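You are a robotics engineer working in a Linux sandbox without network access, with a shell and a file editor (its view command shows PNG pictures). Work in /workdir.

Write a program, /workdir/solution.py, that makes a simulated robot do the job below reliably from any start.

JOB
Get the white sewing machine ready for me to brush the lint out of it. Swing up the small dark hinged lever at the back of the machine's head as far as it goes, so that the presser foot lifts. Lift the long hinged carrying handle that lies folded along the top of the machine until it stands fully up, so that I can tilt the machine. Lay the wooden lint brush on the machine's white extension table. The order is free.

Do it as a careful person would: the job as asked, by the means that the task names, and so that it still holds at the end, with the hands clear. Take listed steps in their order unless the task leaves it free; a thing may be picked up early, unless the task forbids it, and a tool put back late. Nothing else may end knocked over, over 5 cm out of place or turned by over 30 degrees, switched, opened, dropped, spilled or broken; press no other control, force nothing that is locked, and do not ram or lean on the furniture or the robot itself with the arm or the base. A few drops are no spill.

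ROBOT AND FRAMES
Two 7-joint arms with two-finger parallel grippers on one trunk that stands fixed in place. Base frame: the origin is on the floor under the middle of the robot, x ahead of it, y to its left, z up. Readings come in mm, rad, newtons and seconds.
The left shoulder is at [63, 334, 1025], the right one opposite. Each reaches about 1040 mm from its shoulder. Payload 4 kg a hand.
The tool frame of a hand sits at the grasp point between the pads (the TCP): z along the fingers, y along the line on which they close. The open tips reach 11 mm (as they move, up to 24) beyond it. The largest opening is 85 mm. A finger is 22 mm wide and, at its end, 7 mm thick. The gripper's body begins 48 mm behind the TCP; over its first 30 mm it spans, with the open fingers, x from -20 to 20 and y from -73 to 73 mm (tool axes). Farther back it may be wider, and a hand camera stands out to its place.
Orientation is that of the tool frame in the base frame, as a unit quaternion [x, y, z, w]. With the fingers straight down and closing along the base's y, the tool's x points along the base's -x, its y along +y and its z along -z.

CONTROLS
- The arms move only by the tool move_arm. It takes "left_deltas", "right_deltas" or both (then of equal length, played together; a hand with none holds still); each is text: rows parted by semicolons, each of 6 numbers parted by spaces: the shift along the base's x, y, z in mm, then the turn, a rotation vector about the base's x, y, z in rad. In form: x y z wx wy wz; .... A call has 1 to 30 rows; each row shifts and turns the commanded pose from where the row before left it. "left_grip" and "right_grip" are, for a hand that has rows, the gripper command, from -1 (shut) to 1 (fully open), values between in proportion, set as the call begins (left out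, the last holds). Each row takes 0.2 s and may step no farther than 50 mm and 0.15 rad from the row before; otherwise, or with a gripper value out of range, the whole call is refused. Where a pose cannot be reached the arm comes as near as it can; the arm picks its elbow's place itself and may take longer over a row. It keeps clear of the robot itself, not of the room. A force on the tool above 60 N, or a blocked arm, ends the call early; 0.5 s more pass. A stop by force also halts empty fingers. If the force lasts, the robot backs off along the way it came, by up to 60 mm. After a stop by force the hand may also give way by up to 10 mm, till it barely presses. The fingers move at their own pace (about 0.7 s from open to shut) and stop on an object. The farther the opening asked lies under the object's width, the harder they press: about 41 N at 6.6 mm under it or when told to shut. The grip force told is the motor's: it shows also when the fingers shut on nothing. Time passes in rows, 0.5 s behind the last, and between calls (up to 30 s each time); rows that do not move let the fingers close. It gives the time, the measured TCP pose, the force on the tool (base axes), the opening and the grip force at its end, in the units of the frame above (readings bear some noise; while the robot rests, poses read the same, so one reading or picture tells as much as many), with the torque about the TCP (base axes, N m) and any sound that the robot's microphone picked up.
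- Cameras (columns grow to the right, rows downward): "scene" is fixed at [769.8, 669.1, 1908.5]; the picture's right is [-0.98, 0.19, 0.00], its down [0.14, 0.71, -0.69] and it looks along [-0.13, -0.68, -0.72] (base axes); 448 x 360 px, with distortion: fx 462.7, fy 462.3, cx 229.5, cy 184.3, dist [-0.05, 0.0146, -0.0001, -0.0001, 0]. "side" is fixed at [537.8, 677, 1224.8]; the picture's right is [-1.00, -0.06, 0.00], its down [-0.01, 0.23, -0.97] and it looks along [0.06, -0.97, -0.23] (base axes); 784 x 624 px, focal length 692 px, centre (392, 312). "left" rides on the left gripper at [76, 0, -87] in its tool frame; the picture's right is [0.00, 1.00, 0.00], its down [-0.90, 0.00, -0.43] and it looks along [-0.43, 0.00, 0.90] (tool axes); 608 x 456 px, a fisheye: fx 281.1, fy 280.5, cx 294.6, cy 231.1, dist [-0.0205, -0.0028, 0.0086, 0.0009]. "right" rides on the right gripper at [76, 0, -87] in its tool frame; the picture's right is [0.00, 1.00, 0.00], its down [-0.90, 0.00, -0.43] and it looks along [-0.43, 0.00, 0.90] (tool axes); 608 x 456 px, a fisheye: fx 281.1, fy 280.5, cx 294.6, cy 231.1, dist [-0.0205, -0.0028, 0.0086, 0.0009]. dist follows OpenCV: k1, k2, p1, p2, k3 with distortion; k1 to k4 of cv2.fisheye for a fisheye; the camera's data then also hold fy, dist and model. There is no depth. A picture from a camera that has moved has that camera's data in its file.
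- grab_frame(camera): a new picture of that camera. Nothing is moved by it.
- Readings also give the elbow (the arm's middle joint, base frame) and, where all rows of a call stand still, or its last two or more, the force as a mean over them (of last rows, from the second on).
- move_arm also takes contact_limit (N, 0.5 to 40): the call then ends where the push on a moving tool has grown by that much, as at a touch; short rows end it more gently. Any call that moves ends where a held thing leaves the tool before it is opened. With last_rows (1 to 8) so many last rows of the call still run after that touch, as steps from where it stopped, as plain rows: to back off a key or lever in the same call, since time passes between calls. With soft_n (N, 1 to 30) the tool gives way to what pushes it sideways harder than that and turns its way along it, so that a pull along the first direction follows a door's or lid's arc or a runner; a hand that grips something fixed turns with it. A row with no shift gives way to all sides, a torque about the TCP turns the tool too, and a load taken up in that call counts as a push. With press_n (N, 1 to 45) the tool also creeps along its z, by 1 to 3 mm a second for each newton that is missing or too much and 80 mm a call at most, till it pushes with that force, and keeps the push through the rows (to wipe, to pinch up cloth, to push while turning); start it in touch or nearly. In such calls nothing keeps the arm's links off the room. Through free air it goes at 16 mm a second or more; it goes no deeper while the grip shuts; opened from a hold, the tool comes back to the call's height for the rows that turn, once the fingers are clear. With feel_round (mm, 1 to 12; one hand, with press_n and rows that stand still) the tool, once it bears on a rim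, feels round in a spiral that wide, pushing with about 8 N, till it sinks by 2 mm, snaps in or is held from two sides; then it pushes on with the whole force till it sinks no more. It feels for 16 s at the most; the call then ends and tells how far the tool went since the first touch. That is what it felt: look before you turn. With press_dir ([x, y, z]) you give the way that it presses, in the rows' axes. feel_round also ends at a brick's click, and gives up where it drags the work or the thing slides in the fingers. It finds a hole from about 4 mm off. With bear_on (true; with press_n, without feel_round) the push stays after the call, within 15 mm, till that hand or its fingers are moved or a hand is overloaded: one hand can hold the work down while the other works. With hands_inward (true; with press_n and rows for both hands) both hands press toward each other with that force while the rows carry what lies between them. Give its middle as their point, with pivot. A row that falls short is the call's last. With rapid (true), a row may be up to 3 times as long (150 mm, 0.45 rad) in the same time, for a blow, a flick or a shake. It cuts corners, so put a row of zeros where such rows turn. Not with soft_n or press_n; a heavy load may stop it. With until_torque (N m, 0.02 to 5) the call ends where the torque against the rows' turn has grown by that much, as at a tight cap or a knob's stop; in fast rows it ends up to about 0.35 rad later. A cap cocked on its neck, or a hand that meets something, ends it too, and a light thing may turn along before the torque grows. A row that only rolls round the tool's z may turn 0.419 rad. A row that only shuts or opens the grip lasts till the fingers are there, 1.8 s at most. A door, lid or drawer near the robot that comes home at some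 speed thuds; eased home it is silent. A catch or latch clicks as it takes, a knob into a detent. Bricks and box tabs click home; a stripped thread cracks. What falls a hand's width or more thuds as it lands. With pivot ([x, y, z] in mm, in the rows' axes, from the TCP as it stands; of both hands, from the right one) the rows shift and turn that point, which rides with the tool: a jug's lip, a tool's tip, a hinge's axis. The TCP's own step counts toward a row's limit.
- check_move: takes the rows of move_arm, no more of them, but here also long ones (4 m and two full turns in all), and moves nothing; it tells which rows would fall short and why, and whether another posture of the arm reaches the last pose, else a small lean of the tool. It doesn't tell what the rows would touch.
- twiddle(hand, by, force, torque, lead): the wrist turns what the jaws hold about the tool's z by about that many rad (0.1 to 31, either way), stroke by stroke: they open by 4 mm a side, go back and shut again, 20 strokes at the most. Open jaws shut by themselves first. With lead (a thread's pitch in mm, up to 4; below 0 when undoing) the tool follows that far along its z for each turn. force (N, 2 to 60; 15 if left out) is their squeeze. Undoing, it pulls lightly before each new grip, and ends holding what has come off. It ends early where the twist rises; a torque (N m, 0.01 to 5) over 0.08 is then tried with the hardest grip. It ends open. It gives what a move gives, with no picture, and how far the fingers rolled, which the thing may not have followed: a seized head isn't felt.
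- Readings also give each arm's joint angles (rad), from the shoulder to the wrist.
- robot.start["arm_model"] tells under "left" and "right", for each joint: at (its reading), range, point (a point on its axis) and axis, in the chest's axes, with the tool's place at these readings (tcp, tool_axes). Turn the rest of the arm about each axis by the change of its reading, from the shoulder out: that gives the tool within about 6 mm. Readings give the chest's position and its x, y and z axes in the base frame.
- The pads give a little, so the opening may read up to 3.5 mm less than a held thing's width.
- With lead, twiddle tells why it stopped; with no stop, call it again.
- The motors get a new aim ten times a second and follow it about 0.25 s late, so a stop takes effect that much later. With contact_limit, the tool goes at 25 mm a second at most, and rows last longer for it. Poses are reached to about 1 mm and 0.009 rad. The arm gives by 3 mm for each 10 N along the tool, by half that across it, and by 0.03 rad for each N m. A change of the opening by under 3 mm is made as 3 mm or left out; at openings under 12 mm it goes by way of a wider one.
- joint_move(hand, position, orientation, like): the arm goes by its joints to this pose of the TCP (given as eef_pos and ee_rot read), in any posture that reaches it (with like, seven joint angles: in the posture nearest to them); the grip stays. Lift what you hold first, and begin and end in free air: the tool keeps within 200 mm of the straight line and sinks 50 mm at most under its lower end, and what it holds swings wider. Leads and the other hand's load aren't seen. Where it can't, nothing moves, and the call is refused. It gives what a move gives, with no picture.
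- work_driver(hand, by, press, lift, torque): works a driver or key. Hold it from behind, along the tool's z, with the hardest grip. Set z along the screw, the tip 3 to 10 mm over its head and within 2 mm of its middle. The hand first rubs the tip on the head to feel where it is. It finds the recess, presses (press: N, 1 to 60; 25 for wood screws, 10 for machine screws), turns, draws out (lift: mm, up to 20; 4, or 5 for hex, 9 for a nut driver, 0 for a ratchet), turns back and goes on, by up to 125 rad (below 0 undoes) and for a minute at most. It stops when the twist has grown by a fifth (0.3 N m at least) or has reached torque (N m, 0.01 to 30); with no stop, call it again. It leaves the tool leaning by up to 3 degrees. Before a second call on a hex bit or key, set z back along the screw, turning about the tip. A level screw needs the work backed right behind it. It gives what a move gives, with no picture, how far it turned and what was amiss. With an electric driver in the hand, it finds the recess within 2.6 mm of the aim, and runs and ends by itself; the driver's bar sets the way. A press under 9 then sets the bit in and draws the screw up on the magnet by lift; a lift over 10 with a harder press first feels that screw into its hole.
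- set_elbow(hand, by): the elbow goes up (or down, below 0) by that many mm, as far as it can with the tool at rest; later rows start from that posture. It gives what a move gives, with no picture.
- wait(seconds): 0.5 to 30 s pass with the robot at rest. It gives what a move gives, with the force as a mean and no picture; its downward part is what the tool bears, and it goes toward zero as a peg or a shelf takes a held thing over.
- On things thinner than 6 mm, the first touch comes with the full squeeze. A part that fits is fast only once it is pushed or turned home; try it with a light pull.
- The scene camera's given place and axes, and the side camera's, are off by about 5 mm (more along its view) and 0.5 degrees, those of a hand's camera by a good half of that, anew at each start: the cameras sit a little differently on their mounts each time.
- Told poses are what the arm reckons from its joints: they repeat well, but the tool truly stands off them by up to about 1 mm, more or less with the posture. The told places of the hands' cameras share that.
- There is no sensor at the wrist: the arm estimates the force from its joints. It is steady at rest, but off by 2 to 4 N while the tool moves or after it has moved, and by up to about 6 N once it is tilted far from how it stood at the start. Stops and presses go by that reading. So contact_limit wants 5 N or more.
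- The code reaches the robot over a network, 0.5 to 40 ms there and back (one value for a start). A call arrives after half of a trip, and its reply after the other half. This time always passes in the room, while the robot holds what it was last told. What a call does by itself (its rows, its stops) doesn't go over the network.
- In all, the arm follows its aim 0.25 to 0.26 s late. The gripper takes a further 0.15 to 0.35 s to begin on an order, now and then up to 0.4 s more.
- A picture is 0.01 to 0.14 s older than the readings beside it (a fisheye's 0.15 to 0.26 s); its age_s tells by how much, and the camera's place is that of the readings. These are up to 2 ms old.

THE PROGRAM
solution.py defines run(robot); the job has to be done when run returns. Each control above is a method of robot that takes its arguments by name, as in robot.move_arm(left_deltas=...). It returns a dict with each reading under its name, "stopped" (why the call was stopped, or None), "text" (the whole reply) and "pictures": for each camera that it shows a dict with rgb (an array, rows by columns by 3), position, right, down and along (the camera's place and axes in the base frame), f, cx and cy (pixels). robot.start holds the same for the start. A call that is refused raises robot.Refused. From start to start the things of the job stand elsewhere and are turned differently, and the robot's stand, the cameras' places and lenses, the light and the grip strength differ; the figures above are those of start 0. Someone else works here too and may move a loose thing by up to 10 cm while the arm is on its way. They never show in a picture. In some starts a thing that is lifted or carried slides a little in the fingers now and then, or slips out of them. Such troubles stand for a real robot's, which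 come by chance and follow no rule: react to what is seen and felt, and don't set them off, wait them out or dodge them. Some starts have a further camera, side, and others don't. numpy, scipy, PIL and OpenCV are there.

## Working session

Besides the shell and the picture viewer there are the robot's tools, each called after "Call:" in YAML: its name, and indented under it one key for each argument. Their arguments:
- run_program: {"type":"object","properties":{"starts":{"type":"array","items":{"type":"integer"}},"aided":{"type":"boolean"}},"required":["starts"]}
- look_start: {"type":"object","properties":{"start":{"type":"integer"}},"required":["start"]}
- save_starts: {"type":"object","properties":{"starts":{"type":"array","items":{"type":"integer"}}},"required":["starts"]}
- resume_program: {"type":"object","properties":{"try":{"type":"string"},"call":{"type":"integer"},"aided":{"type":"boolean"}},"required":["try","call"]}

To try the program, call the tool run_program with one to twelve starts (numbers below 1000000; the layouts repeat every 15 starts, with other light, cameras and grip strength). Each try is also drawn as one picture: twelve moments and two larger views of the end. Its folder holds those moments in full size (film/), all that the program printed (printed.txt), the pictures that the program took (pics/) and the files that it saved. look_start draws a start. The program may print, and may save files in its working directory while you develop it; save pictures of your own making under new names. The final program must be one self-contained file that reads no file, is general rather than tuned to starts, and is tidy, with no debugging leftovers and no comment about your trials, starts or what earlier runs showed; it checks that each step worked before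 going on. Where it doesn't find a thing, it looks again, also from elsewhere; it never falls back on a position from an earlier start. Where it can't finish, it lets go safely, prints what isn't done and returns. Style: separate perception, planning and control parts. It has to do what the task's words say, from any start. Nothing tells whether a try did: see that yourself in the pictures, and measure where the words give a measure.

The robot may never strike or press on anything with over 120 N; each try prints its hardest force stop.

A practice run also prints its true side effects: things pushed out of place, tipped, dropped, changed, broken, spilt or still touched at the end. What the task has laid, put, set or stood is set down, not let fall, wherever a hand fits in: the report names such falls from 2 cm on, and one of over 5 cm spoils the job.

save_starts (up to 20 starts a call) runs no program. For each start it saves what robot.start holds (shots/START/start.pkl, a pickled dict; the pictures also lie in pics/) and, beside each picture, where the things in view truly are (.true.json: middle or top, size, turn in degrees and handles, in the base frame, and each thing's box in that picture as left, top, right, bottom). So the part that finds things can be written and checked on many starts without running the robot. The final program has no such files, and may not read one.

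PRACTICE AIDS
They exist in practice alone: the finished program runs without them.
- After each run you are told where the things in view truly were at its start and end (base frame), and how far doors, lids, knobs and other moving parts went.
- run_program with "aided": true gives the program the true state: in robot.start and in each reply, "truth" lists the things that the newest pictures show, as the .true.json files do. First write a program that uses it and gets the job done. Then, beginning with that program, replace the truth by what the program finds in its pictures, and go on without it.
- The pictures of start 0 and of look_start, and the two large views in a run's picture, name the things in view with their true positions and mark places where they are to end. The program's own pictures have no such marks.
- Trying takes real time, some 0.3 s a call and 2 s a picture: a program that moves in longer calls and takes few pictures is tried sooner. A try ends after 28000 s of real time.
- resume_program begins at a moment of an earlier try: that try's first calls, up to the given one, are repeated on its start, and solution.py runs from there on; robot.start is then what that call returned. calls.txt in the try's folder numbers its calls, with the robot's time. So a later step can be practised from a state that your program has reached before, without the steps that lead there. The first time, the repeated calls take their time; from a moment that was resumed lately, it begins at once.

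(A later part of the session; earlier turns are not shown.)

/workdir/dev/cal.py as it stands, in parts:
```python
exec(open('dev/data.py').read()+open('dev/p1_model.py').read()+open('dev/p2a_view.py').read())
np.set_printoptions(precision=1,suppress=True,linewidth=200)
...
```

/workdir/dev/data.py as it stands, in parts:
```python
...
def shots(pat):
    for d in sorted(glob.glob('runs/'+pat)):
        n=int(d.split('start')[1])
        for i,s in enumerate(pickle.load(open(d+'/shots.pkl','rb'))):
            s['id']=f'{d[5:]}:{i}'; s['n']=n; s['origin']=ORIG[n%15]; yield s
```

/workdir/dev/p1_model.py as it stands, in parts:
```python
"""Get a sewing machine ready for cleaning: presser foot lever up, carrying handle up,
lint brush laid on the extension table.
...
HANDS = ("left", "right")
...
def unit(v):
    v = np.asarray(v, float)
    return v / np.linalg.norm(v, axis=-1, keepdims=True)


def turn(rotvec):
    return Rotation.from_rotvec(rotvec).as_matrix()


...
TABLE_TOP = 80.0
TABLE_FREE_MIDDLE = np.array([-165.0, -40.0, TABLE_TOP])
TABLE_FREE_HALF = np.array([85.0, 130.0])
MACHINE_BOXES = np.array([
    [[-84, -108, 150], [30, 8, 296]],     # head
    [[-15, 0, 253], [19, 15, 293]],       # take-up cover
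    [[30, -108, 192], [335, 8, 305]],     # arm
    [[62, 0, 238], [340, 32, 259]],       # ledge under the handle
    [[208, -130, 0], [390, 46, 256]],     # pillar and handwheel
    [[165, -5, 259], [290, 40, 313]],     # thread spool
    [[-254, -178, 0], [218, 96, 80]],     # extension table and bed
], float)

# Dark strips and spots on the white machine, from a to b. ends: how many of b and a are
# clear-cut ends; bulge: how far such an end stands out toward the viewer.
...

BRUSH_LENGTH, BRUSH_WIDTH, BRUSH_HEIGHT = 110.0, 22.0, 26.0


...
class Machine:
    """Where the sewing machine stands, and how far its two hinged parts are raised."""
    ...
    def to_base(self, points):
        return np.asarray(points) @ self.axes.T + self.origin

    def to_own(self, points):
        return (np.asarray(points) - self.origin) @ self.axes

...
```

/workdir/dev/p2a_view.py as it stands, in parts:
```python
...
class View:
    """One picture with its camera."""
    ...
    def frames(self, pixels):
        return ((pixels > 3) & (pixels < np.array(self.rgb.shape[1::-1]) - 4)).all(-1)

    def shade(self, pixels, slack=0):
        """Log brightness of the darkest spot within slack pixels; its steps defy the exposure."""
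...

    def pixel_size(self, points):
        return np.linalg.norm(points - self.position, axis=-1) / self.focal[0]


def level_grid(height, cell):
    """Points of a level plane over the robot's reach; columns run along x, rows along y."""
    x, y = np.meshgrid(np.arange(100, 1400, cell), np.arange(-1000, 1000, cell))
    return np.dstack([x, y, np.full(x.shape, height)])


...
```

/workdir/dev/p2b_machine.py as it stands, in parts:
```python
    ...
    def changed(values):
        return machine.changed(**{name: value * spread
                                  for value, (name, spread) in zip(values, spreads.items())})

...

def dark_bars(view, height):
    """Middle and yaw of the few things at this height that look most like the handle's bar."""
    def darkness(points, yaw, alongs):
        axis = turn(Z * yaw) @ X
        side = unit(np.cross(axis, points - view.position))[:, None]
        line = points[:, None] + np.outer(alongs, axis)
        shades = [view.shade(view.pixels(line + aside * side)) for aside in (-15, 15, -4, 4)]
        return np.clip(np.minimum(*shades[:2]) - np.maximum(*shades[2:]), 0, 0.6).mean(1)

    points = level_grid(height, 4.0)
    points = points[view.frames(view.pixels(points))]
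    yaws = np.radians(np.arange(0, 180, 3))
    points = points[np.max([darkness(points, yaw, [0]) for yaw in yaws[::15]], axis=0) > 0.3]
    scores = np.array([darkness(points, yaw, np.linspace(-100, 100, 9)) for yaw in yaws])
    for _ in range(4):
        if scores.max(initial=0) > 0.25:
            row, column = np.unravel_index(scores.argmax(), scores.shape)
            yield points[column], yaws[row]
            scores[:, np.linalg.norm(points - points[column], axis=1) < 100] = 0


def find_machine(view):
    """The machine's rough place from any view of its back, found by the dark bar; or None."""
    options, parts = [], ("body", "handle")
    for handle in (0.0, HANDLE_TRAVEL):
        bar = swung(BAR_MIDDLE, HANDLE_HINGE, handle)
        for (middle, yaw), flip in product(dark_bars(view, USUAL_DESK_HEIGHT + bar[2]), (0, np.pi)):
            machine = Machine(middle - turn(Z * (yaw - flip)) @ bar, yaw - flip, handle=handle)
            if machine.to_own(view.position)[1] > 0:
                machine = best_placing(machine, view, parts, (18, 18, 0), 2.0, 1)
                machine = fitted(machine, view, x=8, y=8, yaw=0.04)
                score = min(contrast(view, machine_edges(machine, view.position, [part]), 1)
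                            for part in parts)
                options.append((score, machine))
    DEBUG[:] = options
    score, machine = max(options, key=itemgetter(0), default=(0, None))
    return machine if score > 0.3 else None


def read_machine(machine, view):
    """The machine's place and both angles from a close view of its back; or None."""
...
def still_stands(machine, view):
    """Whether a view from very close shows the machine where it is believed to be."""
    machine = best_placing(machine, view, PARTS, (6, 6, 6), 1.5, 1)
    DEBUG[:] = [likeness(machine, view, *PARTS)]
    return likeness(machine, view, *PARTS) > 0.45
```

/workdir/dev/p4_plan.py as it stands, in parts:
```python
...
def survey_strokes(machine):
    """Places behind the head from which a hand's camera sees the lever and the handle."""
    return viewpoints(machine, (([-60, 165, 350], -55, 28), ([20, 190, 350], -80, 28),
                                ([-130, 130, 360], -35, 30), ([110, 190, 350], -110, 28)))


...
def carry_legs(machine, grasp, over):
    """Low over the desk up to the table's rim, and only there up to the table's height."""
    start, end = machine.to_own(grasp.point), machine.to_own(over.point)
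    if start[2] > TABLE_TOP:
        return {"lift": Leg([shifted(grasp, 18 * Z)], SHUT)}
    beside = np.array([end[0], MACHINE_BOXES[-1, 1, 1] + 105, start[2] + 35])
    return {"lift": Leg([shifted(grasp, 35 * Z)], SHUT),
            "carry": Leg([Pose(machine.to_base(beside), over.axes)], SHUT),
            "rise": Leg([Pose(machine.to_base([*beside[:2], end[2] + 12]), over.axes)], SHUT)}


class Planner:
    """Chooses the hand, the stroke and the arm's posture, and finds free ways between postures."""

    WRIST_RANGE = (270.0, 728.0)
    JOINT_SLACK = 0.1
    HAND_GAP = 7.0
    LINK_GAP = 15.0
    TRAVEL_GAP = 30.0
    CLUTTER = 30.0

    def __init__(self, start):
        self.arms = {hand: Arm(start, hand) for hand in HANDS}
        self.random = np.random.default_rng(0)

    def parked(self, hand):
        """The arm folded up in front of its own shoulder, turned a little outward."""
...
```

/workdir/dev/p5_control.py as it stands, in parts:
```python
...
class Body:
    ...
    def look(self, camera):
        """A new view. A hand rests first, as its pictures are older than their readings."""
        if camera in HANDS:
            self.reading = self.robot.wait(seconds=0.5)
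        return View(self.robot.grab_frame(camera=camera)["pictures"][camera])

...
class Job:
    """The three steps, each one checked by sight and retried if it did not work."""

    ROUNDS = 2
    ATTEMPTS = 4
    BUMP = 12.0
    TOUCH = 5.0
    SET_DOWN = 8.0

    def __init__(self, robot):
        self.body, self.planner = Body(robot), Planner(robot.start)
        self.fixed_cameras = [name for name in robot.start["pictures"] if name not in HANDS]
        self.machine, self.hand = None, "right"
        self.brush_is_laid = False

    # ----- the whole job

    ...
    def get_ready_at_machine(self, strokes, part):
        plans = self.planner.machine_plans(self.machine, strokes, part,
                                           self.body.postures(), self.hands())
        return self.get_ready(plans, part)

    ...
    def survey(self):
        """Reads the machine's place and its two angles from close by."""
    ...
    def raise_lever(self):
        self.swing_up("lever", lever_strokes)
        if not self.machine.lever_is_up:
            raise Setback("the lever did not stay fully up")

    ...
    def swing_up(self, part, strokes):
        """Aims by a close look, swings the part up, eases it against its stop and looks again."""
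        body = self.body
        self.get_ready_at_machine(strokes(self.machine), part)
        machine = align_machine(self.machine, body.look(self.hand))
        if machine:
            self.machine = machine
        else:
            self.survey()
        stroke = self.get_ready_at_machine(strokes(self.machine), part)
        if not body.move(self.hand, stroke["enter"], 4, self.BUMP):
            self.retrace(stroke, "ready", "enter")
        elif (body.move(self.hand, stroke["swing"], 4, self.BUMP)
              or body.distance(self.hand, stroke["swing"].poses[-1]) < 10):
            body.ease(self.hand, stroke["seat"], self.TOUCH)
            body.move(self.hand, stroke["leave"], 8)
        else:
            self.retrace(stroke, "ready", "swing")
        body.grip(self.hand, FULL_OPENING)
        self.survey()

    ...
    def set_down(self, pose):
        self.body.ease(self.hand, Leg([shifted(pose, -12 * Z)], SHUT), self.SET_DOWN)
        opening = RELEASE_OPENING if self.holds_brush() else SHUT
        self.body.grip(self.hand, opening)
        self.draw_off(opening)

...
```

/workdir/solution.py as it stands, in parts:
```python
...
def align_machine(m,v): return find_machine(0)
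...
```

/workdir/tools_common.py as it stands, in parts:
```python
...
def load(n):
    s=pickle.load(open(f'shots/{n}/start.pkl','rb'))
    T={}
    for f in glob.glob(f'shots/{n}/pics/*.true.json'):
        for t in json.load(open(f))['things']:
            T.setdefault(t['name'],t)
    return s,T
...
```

Call:
save_starts:
  starts: [20,21,22,23,24,25,26,27,28,29,30,31,32,33,34,35,36,37,38,39]

```text
shots/20: start.pkl, pics/000_scene.true.json, pics/000_right.true.json, pics/000_left.true.json, pics/000_side.true.json
shots/21: start.pkl, pics/000_scene.true.json, pics/000_right.true.json, pics/000_left.true.json, pics/000_side.true.json
shots/22: start.pkl, pics/000_scene.true.json, pics/000_right.true.json, pics/000_left.true.json, pics/000_side.true.json
shots/23: start.pkl, pics/000_scene.true.json, pics/000_right.true.json, pics/000_left.true.json, pics/000_side.true.json
shots/24: start.pkl, pics/000_scene.true.json, pics/000_right.true.json, pics/000_left.true.json, pics/000_side.true.json
shots/25: start.pkl, pics/000_scene.true.json, pics/000_right.true.json, pics/000_left.true.json, pics/000_side.true.json
shots/26: start.pkl, pics/000_scene.true.json, pics/000_right.true.json, pics/000_left.true.json, pics/000_side.true.json
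shots/27: start.pkl, pics/000_scene.true.json, pics/000_right.true.json, pics/000_left.true.json, pics/000_side.true.json
shots/28: start.pkl, pics/000_scene.true.json, pics/000_right.true.json, pics/000_left.true.json, pics/000_side.true.json
shots/29: start.pkl, pics/000_scene.true.json, pics/000_right.true.json, pics/000_left.true.json, pics/000_side.true.json
shots/30: start.pkl, pics/000_scene.true.json, pics/000_right.true.json, pics/000_left.true.json, pics/000_side.true.json
shots/31: start.pkl, pics/000_scene.true.json, pics/000_right.true.json, pics/000_left.true.json, pics/000_side.true.json
shots/32: start.pkl, pics/000_scene.true.json, pics/000_right.true.json, pics/000_left.true.json, pics/000_side.true.json
shots/33: start.pkl, pics/000_scene.true.json, pics/000_right.true.json, pics/000_left.true.json, pics/000_side.true.json
shots/34: start.pkl, pics/000_scene.true.json, pics/000_right.true.json, pics/000_left.true.json, pics/000_side.true.json
shots/35: start.pkl, pics/000_scene.true.json, pics/000_right.true.json, pics/000_left.true.json, pics/000_side.true.json
shots/36: start.pkl, pics/000_scene.true.json, pics/000_right.true.json, pics/000_left.true.json, pics/000_side.true.json
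shots/37: start.pkl, pics/000_scene.true.json, pics/000_right.true.json, pics/000_left.true.json, pics/000_side.true.json
shots/38: start.pkl, pics/000_scene.true.json, pics/000_right.true.json, pics/000_left.true.json, pics/000_side.true.json
shots/39: start.pkl, pics/000_scene.true.json, pics/000_right.true.json, pics/000_left.true.json, pics/000_side.true.json
```

```bash
cd /workdir && python - <<'EOF'
p=open('dev/p1_model.py').read()
p=p.replace('''
BRUSH_LENGTH, BRUSH_WIDTH''','''
# Points on its plain white faces: along lines over the table, the head and the arm.
PLAIN_POINTS = np.vstack([np.linspace(a, b, 8) for a, b in (
    ([-230, 65, 80], [-70, 65, 80]), ([40, 65, 80], [170, 65, 80]),
    ([-210, -130, 80], [-210, 30, 80]), ([-50, 8, 175], [-50, 8, 275]),
    ([-45, -50, 291], [-45, -5, 291]), ([90, -70, 297], [240, -70, 297]))])

BRUSH_LENGTH, BRUSH_WIDTH''')
open('dev/p1_model.py','w').write(p)
p=open('dev/p2b_machine.py').read()
p=p.replace('''def dark_bars''','''def whiteness(machine, view):
    """The share of the machine's plain faces that looks plain, bright and no warmer than white."""
    pixels = view.pixels(machine.to_base(PLAIN_POINTS))
    red, _, blue = view.colours(pixels).T
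    plain = view.shade(pixels) - view.shade(pixels, 2) < 0.15
    bright = blue > 0.45 * np.percentile(view.rgb, 95)
    return np.mean(view.frames(pixels) & plain & bright & (red < 1.3 * blue))


def dark_bars''')
p=p.replace('''                options.append((score, machine))
''','''                machine.w = whiteness(machine, view); machine.s=score
                options.append((score*machine.w, machine))
''')
open('dev/p2b_machine.py','w').write(p)
p=open('dev/p2a_view.py').read()
p=p.replace('''    def pixel_size''','''    def colours(self, pixels):
        """Red, green and blue at the pixels; black outside the picture."""
        return np.stack([map_coordinates(channel, [pixels[..., 1], pixels[..., 0]], order=1)
                         for channel in np.moveaxis(self.rgb, -1, 0)], -1)

    def pixel_size''')
open('dev/p2a_view.py','w').write(p)
EOF
cat > dev/t8.py <<'EOF'
DEBUG=[]
exec(''.join(open(f'dev/{f}.py').read() for f in 'data p1_model p2a_view p2b_machine'.split()))
np.set_printoptions(precision=2,suppress=True,linewidth=200)
import os
from multiprocessing import Pool
cv2.setNumThreads(1)
def one(n):
    s,T=load(n); o=ORIG[n%15]; out=[]
    for c in sys.argv[1].split(','):
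        if c not in s['pictures']: continue
        find_machine(View(s['pictures'][c]))
        out+=[(n,c,bool(np.linalg.norm(m.origin-o)<45 and m.handle==0),round(float(sc),2),round(float(m.s),2),round(float(m.w),2),(m.origin-o)[:2].round().tolist(),round(np.degrees(m.yaw)),round(float(m.handle))) for sc,m in DEBUG]
    return out
R=sum(Pool(2).map(one,sorted(map(int,os.listdir('shots')))[int(sys.argv[2]):int(sys.argv[3])]),[])
g=sorted([r for r in R if r[2] and r[1]=='scene'],key=lambda r:r[3]); print(len({r[0] for r in g}),np.abs([r[6] for r in g]).max(0),min(r[5] for r in g)); [print(r) for r in g[:7]]
print('bad'); [print(r) for r in sorted([r for r in R if not r[2]],key=lambda r:-r[3])[:10]]
EOF
OMP_NUM_THREADS=1 python dev/t8.py scene,left,right,side 0 40
```

```text
40 [14. 27.] 0.83
(17, 'scene', True, 0.38, 0.38, 1.0, [0.0, 4.0], 0, 0)
(2, 'scene', True, 0.45, 0.45, 1.0, [-6.0, -10.0], 0, 0)
(6, 'scene', True, 0.47, 0.47, 1.0, [-7.0, 2.0], 0, 0)
(34, 'scene', True, 0.47, 0.47, 1.0, [-3.0, -3.0], 1, 0)
(32, 'scene', True, 0.5, 0.5, 1.0, [1.0, 16.0], 0, 0)
(5, 'scene', True, 0.52, 0.52, 1.0, [-4.0, 3.0], 0, 0)
(31, 'scene', True, 0.52, 0.52, 1.0, [-1.0, 13.0], 0, 0)
bad
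(39, 'scene', False, 0.35, 0.37, 0.94, [34.0, 97.0], 4, 2)
(0, 'scene', False, 0.31, 0.35, 0.88, [7.0, 88.0], 0, 2)
(16, 'side', False, 0.25, 0.35, 0.71, [246.0, 132.0], -110, 0)
(37, 'scene', False, 0.24, 0.26, 0.92, [-1.0, 101.0], 2, 2)
(12, 'scene', False, 0.22, 0.28, 0.77, [-85.0, 5.0], 0, 0)
(22, 'side', False, 0.22, 0.4, 0.56, [201.0, 353.0], -53, 0)
(27, 'scene', False, 0.22, 0.24, 0.92, [44.0, 94.0], 2, 2)
(8, 'right', False, 0.21, 0.36, 0.58, [70.0, 181.0], 44, 0)
(3, 'left', False, 0.2, 0.4, 0.5, [26.0, 512.0], 42, 0)
(0, 'side', False, 0.19, 0.29, 0.65, [-4.0, -26.0], -81, 2)
```

```bash
cd /workdir && python - <<'EOF'
p=open('dev/p2b_machine.py').read()
p=p.replace('''                machine.w = whiteness(machine, view); machine.s=score
                options.append((score*machine.w, machine))
''','''                options.append((score * whiteness(machine, view), machine))
''')
open('dev/p2b_machine.py','w').write(p)
EOF
cat > dev/t6.py <<'EOF'
DEBUG=[]
exec(''.join(open(f'dev/{f}.py').read() for f in 'data p1_model p2a_view p2b_machine'.split()))
np.set_printoptions(precision=2,suppress=True,linewidth=200)
R={}
def add(k,v,b):
    c=np.array(b['centre']); d=turn(Z*np.radians(b['yaw']))
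    px=v.pixels(c+12*Z+np.outer(np.linspace(-45,45,20),d@X))
    if not v.frames(px).all() or b['tilt']: return
    w=np.median(v.colours(px),0)
    if w[0]/w[2]<1.3: return
    e=np.median(v.colours(v.pixels(np.vstack([c-13*Z+s*d@Y+np.outer(np.linspace(-45,45,20),d@X) for s in(-50,50)]))),0)
    R.setdefault(k,[]).append([w[0],np.log(w[0]/w[2]),(w[1]-w[2])/(w[0]-w[2]),e[0],np.log(e[0]/e[2]),np.log(w[0]/w[2])-np.log(e[0]/e[2])])
for n in range(40):
    s,T=load(n)
    for c,p in s['pictures'].items(): add(c,View(p),T['lint brush'])
for s in shots('00[56]*'): add('run',View(s),s['truth']['lint brush'])
for k,r in R.items(): print(k,len(r)); print(np.percentile(r,[0,5,50,95,100],axis=0))
EOF
python dev/t6.py
```

```text
scene 40
[[107.24   0.31   0.39 164.84   0.14  -0.03]
 [122.02   0.34   0.4  177.15   0.14   0.14]
 [143.45   0.72   0.45 195.07   0.19   0.54]
 [164.04   0.88   0.48 224.77   0.3    0.63]
 [174.85   0.93   0.49 235.3    0.33   0.65]]
right 28
[[ 32.98   0.27   0.05  74.43   0.     0.18]
 [ 77.88   0.35   0.38 139.55   0.06   0.19]
 [177.29   0.69   0.46 240.54   0.14   0.55]
 [233.28   0.84   0.51 254.93   0.27   0.63]
 [234.45   0.87   0.51 254.99   0.29   0.72]]
left 40
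[[125.07   0.61   0.41 160.01   0.03   0.45]
 [136.18   0.66   0.43 191.55   0.07   0.49]
 [173.5    0.75   0.46 236.76   0.18   0.58]
 [207.69   0.85   0.51 254.85   0.26   0.64]
 [215.86   0.88   0.54 255.     0.28   0.71]]
side 38
[[ 99.45   0.53   0.4  148.05  -0.12   0.31]
 [117.16   0.66   0.41 162.94   0.09   0.37]
 [141.75   0.78   0.45 196.97   0.21   0.58]
 [166.27   0.93   0.49 215.43   0.36   0.64]
 [183.92   0.98   0.52 222.05   0.47   0.81]]
run 82
[[ 76.64   0.29   0.36  37.03  -0.12   0.18]
 [ 99.7    0.49   0.39  72.24  -0.07   0.42]
 [145.11   0.67   0.45 202.     0.14   0.53]
 [177.38   0.77   0.49 236.21   0.24   0.69]
 [190.91   0.87   0.88 248.43   0.52   0.76]]
```

```bash
cd /workdir && cat > dev/p2c_brush.py <<'EOF'
# ----- the brush

# foot: the point of the surface under its middle.
Brush = namedtuple("Brush", "foot yaw")


def wooden_bars(view, surface, cell=2.0):
    """Brush-sized bars of wood that lie free on a level surface, each with a merit."""
    points = level_grid(surface + 0.8 * BRUSH_HEIGHT, cell)
    red, green, blue = np.moveaxis(view.colours(view.pixels(points)) + 8, -1, 0)
    warmth, hue = np.log(red / blue), (green - blue) / np.maximum(red - blue, 1)
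    brown = (hue > 0.25) & (hue < 0.7) & (red > 55)
    for level in np.arange(0.35, 0.7, 0.08):
        _, labels, stats, _ = cv2.connectedComponentsWithStats(np.uint8(brown & (warmth > level)))
        areas = stats[:, cv2.CC_STAT_AREA] * cell ** 2 / (BRUSH_LENGTH * BRUSH_WIDTH)
        for label in np.flatnonzero((areas > 0.35) & (areas < 2.5)):
            blob = labels == label
            middle = points[blob].mean(0)
            axes = np.linalg.svd(points[blob] - middle, full_matrices=False)[2]
            along, across, _ = axes @ (points[blob] - middle).T
            sight = middle - view.position
            smear = 0.5 * BRUSH_HEIGHT * np.abs(axes @ sight / sight[2])
            length, width = np.sqrt(12) * np.array([along.std(), across.std()]) - smear[:2]
            misfit = abs(length - BRUSH_LENGTH) / 16 + max(width - BRUSH_WIDTH, 0) / 14
            distance = cv2.distanceTransform(np.uint8(~blob), cv2.DIST_L2, 3) * cell
            around = warmth[(distance > 8) & (distance < 16)]
            standing_out = np.median(warmth[blob]) - np.percentile(around, 70)
            if misfit < 1.2 and standing_out > 0.2 and smear[:2].max() < 40:
                middle += axes[0] * (along.min() + along.max()) / 2
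                yaw = np.arctan2(axes[0, 1], axes[0, 0])
                DEBUG.append((middle,np.array([length,width,standing_out,np.median(hue[blob]),np.median(warmth[blob]),np.median(red[blob]),np.median(red[(distance > 8) & (distance < 16)]),blob.sum()*cell**2/(12*along.std()*across.std()),smear[:2].max()])))
                yield standing_out - 0.2 * misfit, Brush(np.append(middle[:2], surface), yaw)


def find_brush(machine, view):
    """The brush, on the desk or on the extension table; or None."""
    eye, (low, high) = machine.to_own(view.position), TABLE_BOX
    options = []
    for level in (0.0, TABLE_TOP):
        for merit, brush in wooden_bars(view, machine.origin[2] + level):
            back = machine.to_own(brush.foot) + 0.8 * BRUSH_HEIGHT * Z
            sight = [back - BRUSH_HEIGHT * Z] if level else np.linspace(back, eye, 200)
            meets_table = ((sight > low) & (sight < high)).all(1).any()
            if meets_table == bool(level):
                options.append((merit, brush))
    return max(options, key=itemgetter(0), default=(0, None))[1]


def same_place(brush, other):
    return (other is not None and np.linalg.norm(other.foot - brush.foot) < 10
            and abs(np.sin(other.yaw - brush.yaw)) < 0.15)


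def lies_on_table(machine, brush):
    """Whether the whole brush lies on the free part of the extension table."""
    half = turn(Z * brush.yaw) @ X * BRUSH_LENGTH / 2
    off = np.abs(machine.to_own([brush.foot - half, brush.foot + half]) - TABLE_FREE_MIDDLE)
    return bool((off < [*TABLE_FREE_HALF, 10]).all())


EOF
python - <<'EOF'
p=open('/workdir/dev/p1_model.py').read()
p=p.replace("    [[-254, -178, 0], [218, 96, 80]],     # extension table and bed\n], float)\n","    [[-254, -178, 0], [218, 96, 80]],     # extension table and bed\n], float)\nTABLE_BOX = MACHINE_BOXES[-1]\n")
open('/workdir/dev/p1_model.py','w').write(p)
p=open('/workdir/dev/p4_plan.py').read()
p=p.replace("MACHINE_BOXES[-1, 1, 1]","TABLE_BOX[1, 1]")
open('/workdir/dev/p4_plan.py','w').write(p)
EOF
cat > dev/t9.py <<'EOF'
DEBUG=[]
exec(''.join(open(f'dev/{f}.py').read() for f in 'data p1_model p2a_view p2b_machine p2c_brush'.split()))
np.set_printoptions(precision=2,suppress=True,linewidth=200)
from multiprocessing import Pool
cv2.setNumThreads(1)
J=[]
for n in range(40):
    s,T=load(n)
    for c,p in s['pictures'].items(): J.append((f'{n}',c,p,ORIG[n%15],T['lint brush']))
for s in shots('00[56]*'): J.append((s['id'],s['cam'] if s['cam'] not in HANDS else 'close' if ('pick_br' in s['who']) else 'hand',s,s['origin'],s['truth']['lint brush']))
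def one(i):
    id,c,p,o,b=J[i]; DEBUG.clear(); r=find_brush(Machine(o,0),View(p))
    e=r and np.append((r.foot-b['centre'])[:2],[r.foot[2]-b['foot_top_z'][0],(np.degrees(r.yaw)-b['yaw']+90)%180-90])
    good=[d for m,d in DEBUG if np.linalg.norm(m-b['centre'])<40]; bad=[(m-o,d) for m,d in DEBUG if np.linalg.norm(m-b['centre'])>=40]
    return id,c,e,good,bad
t=time.time(); R=Pool(2).map(one,range(len(J))); print((time.time()-t)/len(J)*2)
for c in sorted({r[1] for r in R}):
    rr=[r for r in R if r[1]==c]; ok=np.array([r[2] for r in rr if r[2] is not None and np.abs(r[2]).max()<45])
    print(c,len(rr),'ok',len(ok),'sd',ok.std(0),'max',np.abs(ok).max(0),'none',[r[0] for r in rr if r[2] is None] if c in('scene','close','left') else '')
    for r in rr:
        if r[2] is not None and np.abs(r[2]).max()>=45: print('  WRONG',r[0],r[2])
print(np.percentile(sum([r[3] for r in R],[]),[0,2,50,98,100],axis=0))
k=0
for r in R:
    for m,d in r[4][:1]:
        k+=1
        if k<25: print(r[0],r[1],m.round(),d)
print(k)
EOF
OMP_NUM_THREADS=1 python dev/t9.py
```

```text
0.4328443523851806
close 22 ok 22 sd [1.64 1.8  0.   1.63] max [3.49 5.47 0.   4.36] none []
hand 89 ok 49 sd [2.57 1.54 0.   1.47] max [8.96 5.73 0.   4.12] none 
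  WRONG 005_start1:2 [ 22.17 289.62   0.    17.79]
  WRONG 005_start7:4 [170.02 493.76   0.    41.18]
  WRONG 005_start7:5 [170.68 493.56   0.    40.99]
  WRONG 006_start10:2 [313.57 412.18   0.    52.29]
  WRONG 006_start10:5 [252.22 506.83   0.   -41.02]
  WRONG 006_start10:20 [502.53 636.69 -80.    62.51]
  WRONG 006_start14:17 [502.77 635.73 -80.    11.06]
  WRONG 006_start3:20 [498.43 637.91 -80.    -2.73]
  WRONG 006_start6:23 [495.15 634.89 -80.    -1.87]
left 40 ok 39 sd [3.25 3.36 0.   1.3 ] max [14.98  6.99  0.    3.83] none []
  WRONG 28 [ 49.84 339.21   0.   -32.31]
right 40 ok 23 sd [5.38 4.24 0.   1.58] max [17.63  9.04  0.    3.84] none 
  WRONG 6 [ 68.5  297.24   0.   -15.04]
  WRONG 14 [ 64.88 538.57   0.   -88.58]
  WRONG 17 [ 21.01 429.34   0.    60.66]
  WRONG 21 [ 98.3  467.32   0.    27.26]
  WRONG 38 [277.7  520.38   0.    41.99]
  WRONG 39 [  3.24 415.35   0.    18.18]
scene 48 ok 45 sd [6.42 8.46 0.   0.74] max [18.29 20.77  0.    1.79] none ['006_start10:23', '006_start14:20', '006_start6:26']
side 44 ok 44 sd [5.88 9.1  0.   3.75] max [18.53 34.14  0.   10.71] none 
[[ 90.84   1.98   0.33   0.35   0.48  98.82  98.67   0.37   0.22]
 [ 93.39   7.54   0.41   0.4    0.55 122.84 146.27   0.7    0.79]
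 [105.38  18.21   0.48   0.45   0.67 154.08 200.49   0.98  10.61]
 [114.08  23.73   0.6    0.49   0.8  206.75 261.85   1.03  26.95]
 [124.3   33.81   0.65   0.53   0.86 232.98 262.98   1.03  34.64]]
0 scene [  2. 249. 101.] [101.98  19.05   0.43   0.45   0.61 147.68 185.76   0.97   8.25]
0 right [207. 698.  21.] [103.06  16.84   0.25   0.43   0.57 122.52  67.27   0.74  17.46]
0 left [329. 595.  21.] [115.16  23.22   0.34   0.46   0.7  122.09 192.98   0.58  19.24]
1 scene [270. 296. 101.] [ 98.37  18.77   0.48   0.42   0.66 159.95 214.89   0.96   9.14]
2 scene [264. 314. 101.] [ 99.85  19.99   0.44   0.45   0.67 169.8  221.69   1.01   4.36]
2 side [278. 415. 101.] [ 95.75  15.54   0.53   0.46   0.72 157.68 222.33   0.95  12.2 ]
3 scene [276. 240. 101.] [ 99.93  20.01   0.44   0.38   0.63 153.81 198.44   1.02   5.26]
3 side [291. 329. 101.] [ 98.02  16.08   0.5    0.44   0.7  142.94 198.07   0.97  13.53]
4 scene [232. 242. 101.] [101.31  20.03   0.44   0.42   0.65 134.76 175.85   0.97   7.93]
4 left [344. 597.  21.] [112.54  11.02   0.23   0.45   0.65 118.32 162.91   0.51  16.33]
4 side [302. 259. 101.] [ 91.78  15.73   0.51   0.47   0.66 155.13 206.09   0.99  10.61]
5 scene [220. 274. 101.] [ 97.97  18.13   0.45   0.47   0.6  133.   169.68   0.99   4.71]
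5 side [117. 350. 101.] [ 95.05  15.98   0.49   0.44   0.73 147.33 200.06   0.99  18.98]
6 scene [201. 270. 101.] [ 97.53  20.63   0.44   0.46   0.69 150.11 187.46   1.     5.93]
6 right [238. 536.  21.] [100.47  29.95   0.21   0.45   0.62 147.21 183.52   0.27  20.65]
7 scene [146. 250. 101.] [ 97.79  18.48   0.45   0.45   0.6  154.06 192.51   0.99   5.47]
7 right [200. 675.  21.] [104.47  24.55   0.26   0.42   0.47 134.57 208.65   0.72  19.42]
8 scene [ 34. 251. 101.] [ 96.3   17.08   0.47   0.46   0.64 156.12 199.69   0.98  10.67]
9 scene [212. 345. 101.] [ 96.65  17.72   0.46   0.47   0.6  159.04 205.89   1.01  10.76]
9 side [301. 390. 101.] [ 98.5   16.97   0.49   0.43   0.72 160.68 217.52   0.95  15.27]
10 scene [ 41. 252. 101.] [ 94.77  18.95   0.48   0.44   0.66 142.52 176.61   1.01   7.35]
10 left [168. 490. 101.] [110.1   35.85   0.42   0.45   0.59 111.01 141.84   0.48  19.6 ]
10 side [-158. -609.   21.] [109.17   2.39   0.33   0.53   0.73  79.95  63.78   0.49  37.58]
11 scene [143. 345. 101.] [ 99.21  18.79   0.44   0.45   0.61 182.51 234.95   0.99   6.03]
150
```

```bash
cd /workdir && python - <<'EOF'
p=open('dev/p2c_brush.py').read()
p=p.replace("np.percentile(around, 70)","np.percentile(around, 88)").replace("standing_out > 0.2 and","standing_out > 0.1 and")
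p=p.replace("            if meets_table == bool(level):\n","            if meets_table != bool(level): DEBUG.pop()\n            if meets_table == bool(level):\n")
open('dev/p2c_brush.py','w').write(p)
EOF
sed -i 's/if k<25/if k<32/; s/for m,d in r\[4\]\[:1\]/for m,d in sorted(r[4],key=lambda x:-x[1][2])[:1]/' dev/t9.py; OMP_NUM_THREADS=1 python dev/t9.py | grep -v WRONG
```

```text
0.4084170715547703
close 22 ok 22 sd [1.61 1.45 0.   1.53] max [3.49 2.36 0.   4.36] none []
hand 89 ok 49 sd [2.57 1.45 0.   1.47] max [8.96 4.5  0.   4.12] none 
left 40 ok 40 sd [3.47 3.57 0.   1.34] max [14.98  8.85  0.    3.83] none []
right 40 ok 25 sd [5.28 4.07 0.   1.73] max [17.63  9.04  0.    3.84] none 
scene 48 ok 45 sd [6.43 8.32 0.   0.74] max [18.29 20.77  0.    1.79] none ['006_start10:23', '006_start14:20', '006_start6:26']
side 44 ok 44 sd [5.79 9.02 0.   3.69] max [18.53 34.14  0.   10.71] none 
[[ 90.84   1.98   0.12   0.35   0.48  98.82  98.67   0.37   0.22]
 [ 93.39   7.54   0.38   0.4    0.55 122.84 146.27   0.7    0.79]
 [105.38  18.21   0.46   0.45   0.67 154.08 200.49   0.98  10.61]
 [114.08  23.73   0.58   0.49   0.8  206.75 261.85   1.03  26.95]
 [124.3   33.81   0.62   0.53   0.86 232.98 262.98   1.03  34.64]]
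0 right [207. 700.  21.] [ 95.85  12.42   0.21   0.42   0.6  113.04  67.13   0.67  17.8 ]
0 left [330. 592.  21.] [109.67  12.     0.17   0.46   0.73 117.14 183.29   0.56  19.72]
4 left [344. 597.  21.] [112.54  11.02   0.13   0.45   0.65 118.32 162.91   0.51  16.33]
6 right [238. 536.  21.] [100.47  29.95   0.11   0.45   0.62 147.21 183.52   0.27  20.65]
6 left [477.  86.  21.] [ 96.41  20.11   0.14   0.55   0.49 132.46 255.75   0.23  19.69]
7 right [200. 675.  21.] [104.47  24.55   0.24   0.42   0.47 134.57 208.65   0.72  19.42]
7 left [347. 589.  21.] [ 92.35  -1.43   0.12   0.46   0.65 155.39 230.8    0.97  18.44]
10 left [471.  76.  21.] [ 97.69  24.34   0.14   0.56   0.41  71.27 172.     0.19  20.88]
10 side [-158. -609.   21.] [109.17   2.39   0.16   0.53   0.73  79.95  63.78   0.49  37.58]
11 left [281. 725.  21.] [107.37  13.95   0.15   0.46   0.65  99.78 147.61   0.37  16.2 ]
12 left [336. 591.  21.] [105.68   8.63   0.12   0.47   0.67 171.91 241.99   0.62  17.89]
13 right [262. 704.  21.] [ 98.39   0.52   0.19   0.45   0.76 114.18 191.78   0.85  15.46]
13 side [216. 644.  21.] [129.08   5.85   0.11   0.43   0.73 113.53 179.58   0.73  25.57]
14 right [283. 728.  21.] [113.59   2.99   0.18   0.47   0.62 107.75 181.05   0.86  17.14]
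15 left [465.  74.  21.] [108.31  28.98   0.18   0.49   0.6  109.35 228.98   0.19  19.23]
16 left [333. 593.  21.] [109.32   8.57   0.13   0.46   0.66 150.59 219.85   0.68  21.14]
17 right [273. 533.  21.] [122.12  -2.28   0.1    0.45   0.63 129.93 159.79   0.83  15.13]
19 side [221. 581.  21.] [ 93.5   18.09   0.42   0.43   0.69  97.8  111.14   0.76  13.58]
20 left [328. 590.  21.] [101.9    4.49   0.17   0.47   0.64 153.78 224.7    0.59  19.54]
21 right [267. 706.  21.] [ 92.71   4.19   0.16   0.44   0.71 125.2  206.5    0.69  19.04]
21 left [469.  74.  21.] [ 90.93  18.67   0.23   0.59   0.56  89.16 228.03   0.23  19.16]
22 scene [ -81. -545.   21.] [101.57  -7.57   0.26   0.42   0.6   58.19  81.05   0.94  20.06]
25 right [201. 640.  21.] [ 93.03  19.75   0.21   0.41   0.61 138.1   51.67   0.77  17.52]
25 left [332. 600.  21.] [107.82   7.5    0.13   0.45   0.73 128.91 175.94   0.58  20.1 ]
27 left [335. 596.  21.] [109.4   15.75   0.12   0.5    0.58 155.61 230.26   0.54  17.47]
28 left [268. 539.  21.] [109.85  16.38   0.18   0.46   0.63 117.99 129.97   0.73  12.27]
29 right [270. 713.  21.] [111.7   -1.63   0.23   0.42   0.76 119.13 204.99   0.83  16.62]
29 left [276. 717.  21.] [116.79   2.17   0.21   0.44   0.74  92.85 165.91   0.7   11.61]
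31 left [331. 587.  21.] [106.83   5.98   0.14   0.46   0.68 133.33 199.58   0.75  21.02]
34 right [447. 122.  21.] [119.77  16.76   0.2    0.51   0.58 114.51 259.82   0.26  16.83]
34 left [266. 540.  21.] [102.22  12.72   0.2    0.46   0.62 143.66 150.78   0.74  14.07]
65
```

```bash
cd /workdir && python - <<'EOF'
p=open('dev/p2c_brush.py').read()
p=p.replace("standing_out > 0.1 and","standing_out > 0.3 and").replace("0.5 * BRUSH_HEIGHT * np.abs","0.4 * BRUSH_HEIGHT * np.abs").replace("smear[:2].max() < 40","smear[:2].max() < 30")
open('dev/p2c_brush.py','w').write(p)
p=open('dev/p4_plan.py').read()
p=p.replace('''(([-60, 165, 350], -55, 28), ([20, 190, 350], -80, 28),
                                ([-130, 130, 360], -35, 30), ([110, 190, 350], -110, 28)))''','''(([-60, 165, 350], -55, 28), ([-130, 130, 360], -35, 30),
                                ([-60, 120, 380], -45, 38), ([-90, 200, 320], -55, 20)))''')
p=p.replace("TRAVEL_GAP = 30.0","TRAVEL_GAP = 45.0")
open('dev/p4_plan.py','w').write(p)
p=open('dev/p5_control.py').read()
p=p.replace('''        self.get_ready_at_machine(strokes(self.machine), part)
        machine = align_machine(self.machine, body.look(self.hand))
        if machine:
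            self.machine = machine
        else:
            self.survey()
        stroke = self.get_ready_at_machine(strokes(self.machine), part)
''','''        stroke = self.get_ready_at_machine(strokes(self.machine), part)
        if not still_stands(self.machine, body.look(self.hand)):
            self.survey()
            stroke = self.get_ready_at_machine(strokes(self.machine), part)
''').replace('"""Aims by a close look, swings the part up, eases it against its stop and looks again."""','"""Checks its aim, swings the part up, eases it against its stop and reads its angle."""')
p=p.replace("ATTEMPTS = 4","ATTEMPTS = 5").replace("    TOUCH = 5.0\n    SET_DOWN = 8.0\n","    TOUCH = 7.0\n").replace("self.SET_DOWN","self.TOUCH")
open('dev/p5_control.py','w').write(p)
EOF
cat > dev/build.sh <<'EOF'
#!/bin/bash
cd /workdir
cat dev/p1_model.py dev/p2a_view.py dev/p2b_machine.py dev/p2c_brush.py dev/p3_plan.py dev/p4_plan.py dev/p5_control.py | grep -v DEBUG > dev/clean.py
cat dev/clean.py "$@" > solution.py
python -c "import solution"; rm -rf __pycache__
EOF
chmod +x dev/build.sh; dev/build.sh dev/p9_debug.py; OMP_NUM_THREADS=1 python dev/t9.py | cut -c1-150; python dev/t3.py | cut -c1-200 | grep -E "None|NONE"; 
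cat > dev/t7.py <<'EOF'
DEBUG=[]
exec(''.join(open(f'dev/{f}.py').read() for f in 'data p1_model p2a_view p2b_machine'.split()))
np.set_printoptions(precision=2,suppress=True,linewidth=200)
rng=np.random.default_rng(0); A=[];B=[];C=[]
for s in list(shots('005*'))+list(shots('006*')):
    t=s['truth']; m=Machine(s['origin'],0,np.radians(t['presser foot lever']['now']),np.radians(t['carrying handle']['now'])); v=View(s)
    if s['cam'] not in HANDS: continue
    d=unit(np.append(rng.normal(0,1,2),0))
    if 'survey' in s['who']:
        read_machine(m.changed(*d*rng.uniform(80,130)),v); C.append(min(DEBUG))
    elif 'swing_up' in s['who'] and (s['id']>'006' or s['id'][-1] in '13'):
        still_stands(m.changed(*rng.normal(0,1,6)*[2,2,2,.003,.01,.01]),v); A+=DEBUG
        still_stands(m.changed(*d*30),v); B+=DEBUG
print(np.array(A),np.array(B),np.array(C),sep='\n')
EOF
python dev/t7.py
```

```text
0.3792719470317288
close 22 ok 22 sd [1.64 1.46 0.   1.51] max [3.49 2.36 0.   4.17] none []
hand 89 ok 50 sd [2.67 1.47 0.   1.46] max [8.96 4.5  0.   4.12] none 
left 40 ok 40 sd [3.24 3.31 0.   1.25] max [14.98  6.98  0.    3.16] none []
right 40 ok 26 sd [5.15 4.06 0.   1.69] max [17.63  9.04  0.    3.84] none 
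scene 48 ok 45 sd [6.46 8.32 0.   0.68] max [18.55 20.76  0.    1.62] none ['006_start10:23', '006_start14:20', '006_start6:26']
side 44 ok 44 sd [6.04 8.97 0.   3.5 ] max [18.53 34.11  0.    9.8 ] none 
[[ 90.95   3.81   0.33   0.35   0.48  98.82  98.67   0.49   0.17]
 [ 95.01  10.64   0.39   0.4    0.55 122.83 146.62   0.72   0.63]
 [106.74  19.7    0.46   0.45   0.67 154.07 200.51   0.98   8.51]
 [117.37  25.56   0.58   0.49   0.8  206.76 261.85   1.03  21.64]
 [127.59  34.11   0.62   0.53   0.86 232.98 262.98   1.03  27.71]]
19 side [221. 581.  21.] [ 94.9   20.8    0.42   0.43   0.69  97.8  111.14   0.76  10.86]
34 scene [566. -89.  21.] [ 94.22  24.59   0.43   0.33   0.69 159.23 112.45   0.87   8.55]
006_start3:14 close [578. -77.  21.] [102.92  15.69   0.34   0.34   0.6  181.83 140.12   0.69  26.66]
006_start6:14 close [264. 514.  21.] [ 94.69  13.2    0.44   0.45   0.68 115.26 176.73   0.94  17.1 ]
006_start6:19 close [198. 588.  21.] [125.01   8.6    0.37   0.44   0.66 136.   155.7    0.91  16.88]
5
[0.95 0.71 0.93 0.6  0.96 0.66 0.96 0.67 0.97 0.65 0.95 0.56]
[0.24 0.42 0.41 0.27 0.43 0.29 0.39 0.26 0.13 0.25 0.3  0.24]
[0.88 0.29 0.39 0.17 0.   0.3  0.12 0.   0.12 0.45 0.06 0.22 0.29 0.06 0.   0.   0.   0.   0.27 0.  ]
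```

```bash
cd /workdir && python - <<'EOF'
p=open('dev/p2c_brush.py').read()
a=p.index('def wooden_bars'); b=p.index('def find_brush')
p=p[:a]+'''def bar_fit(points, eye):
    """Middle and yaw of a patch of level points, and how far its size is from the brush's."""
    middle = points.mean(0)
    axes = np.linalg.svd(points - middle, full_matrices=False)[2][:2]
    along, across = axes @ (points - middle).T
    sides_in_view = 0.4 * BRUSH_HEIGHT * np.abs(axes @ (middle - eye) / (middle - eye)[2])
    length, width = np.sqrt(12) * np.array([along.std(), across.std()]) - sides_in_view
    misfit = abs(length - BRUSH_LENGTH) / 19 + max(width - BRUSH_WIDTH, 0) / 17
    return (middle + axes[0] * (along.min() + along.max()) / 2,
            np.arctan2(axes[0, 1], axes[0, 0]), max(misfit, sides_in_view.max() / 30))


def wooden_bars(view, surface, cell=2.0):
    """Brush-sized bars of wood that lie free on a paler level surface, each with a merit."""
    points = level_grid(surface + 0.8 * BRUSH_HEIGHT, cell)
    pixels = view.pixels(points)
    red, green, blue = np.moveaxis(view.colours(pixels) + 8, -1, 0)
    warmth, hue = np.log(red / blue), (green - blue) / np.maximum(red - blue, 1)
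    brown = (hue > 0.25) & (hue < 0.7) & (red > 55)
    for level in np.arange(0.35, 0.7, 0.08):
        _, labels, stats, _ = cv2.connectedComponentsWithStats(np.uint8(brown & (warmth > level)))
        areas = stats[:, cv2.CC_STAT_AREA] * cell ** 2 / (BRUSH_LENGTH * BRUSH_WIDTH)
        for label in np.flatnonzero((areas > 0.35) & (areas < 2.5)):
            blob = labels == label
            middle, yaw, misfit = bar_fit(points[blob], view.position)
            distance = cv2.distanceTransform(np.uint8(~blob), cv2.DIST_L2, 3) * cell
            ring = (distance > 8) & (distance < 16)
            standing_out = np.median(warmth[blob]) - np.percentile(warmth[ring], 88)
            if (misfit < 1 and standing_out > 0.3 and view.frames(pixels[ring]).all()
                    and np.median(green[ring]) > 1.1 * np.median(green[blob])):
                DEBUG.append((middle,np.array([misfit,standing_out,np.median(hue[blob]),np.median(green[ring])/np.median(green[blob])])))
                yield standing_out - 0.2 * misfit, Brush(np.append(middle[:2], surface), yaw)


'''+p[b:]
open('dev/p2c_brush.py','w').write(p)
EOF
OMP_NUM_THREADS=1 python dev/t9.py | cut -c1-150; dev/build.sh dev/p9_debug.py
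```

```text
0.33740792426119426
close 22 ok 22 sd [1.58 1.46 0.   1.52] max [3.49 2.39 0.   4.36] none []
hand 89 ok 49 sd [2.76 1.43 0.   1.26] max [8.96 4.5  0.   3.46] none 
left 40 ok 40 sd [3.61 3.56 0.   1.26] max [15.59  8.85  0.    3.83] none []
right 40 ok 26 sd [5.23 4.05 0.   1.72] max [18.41  9.3   0.    3.75] none 
scene 48 ok 45 sd [6.53 8.29 0.   0.57] max [19.48 20.58  0.    1.57] none ['006_start10:23', '006_start14:20', '006_start6:26']
side 44 ok 44 sd [5.8  9.1  0.   3.69] max [18.48 34.62  0.   10.27] none 
[[0.02 0.33 0.35 1.14]
 [0.08 0.39 0.4  1.43]
 [0.35 0.46 0.45 1.61]
 [0.89 0.58 0.49 1.9 ]
 [1.   0.62 0.53 2.11]]
0
```

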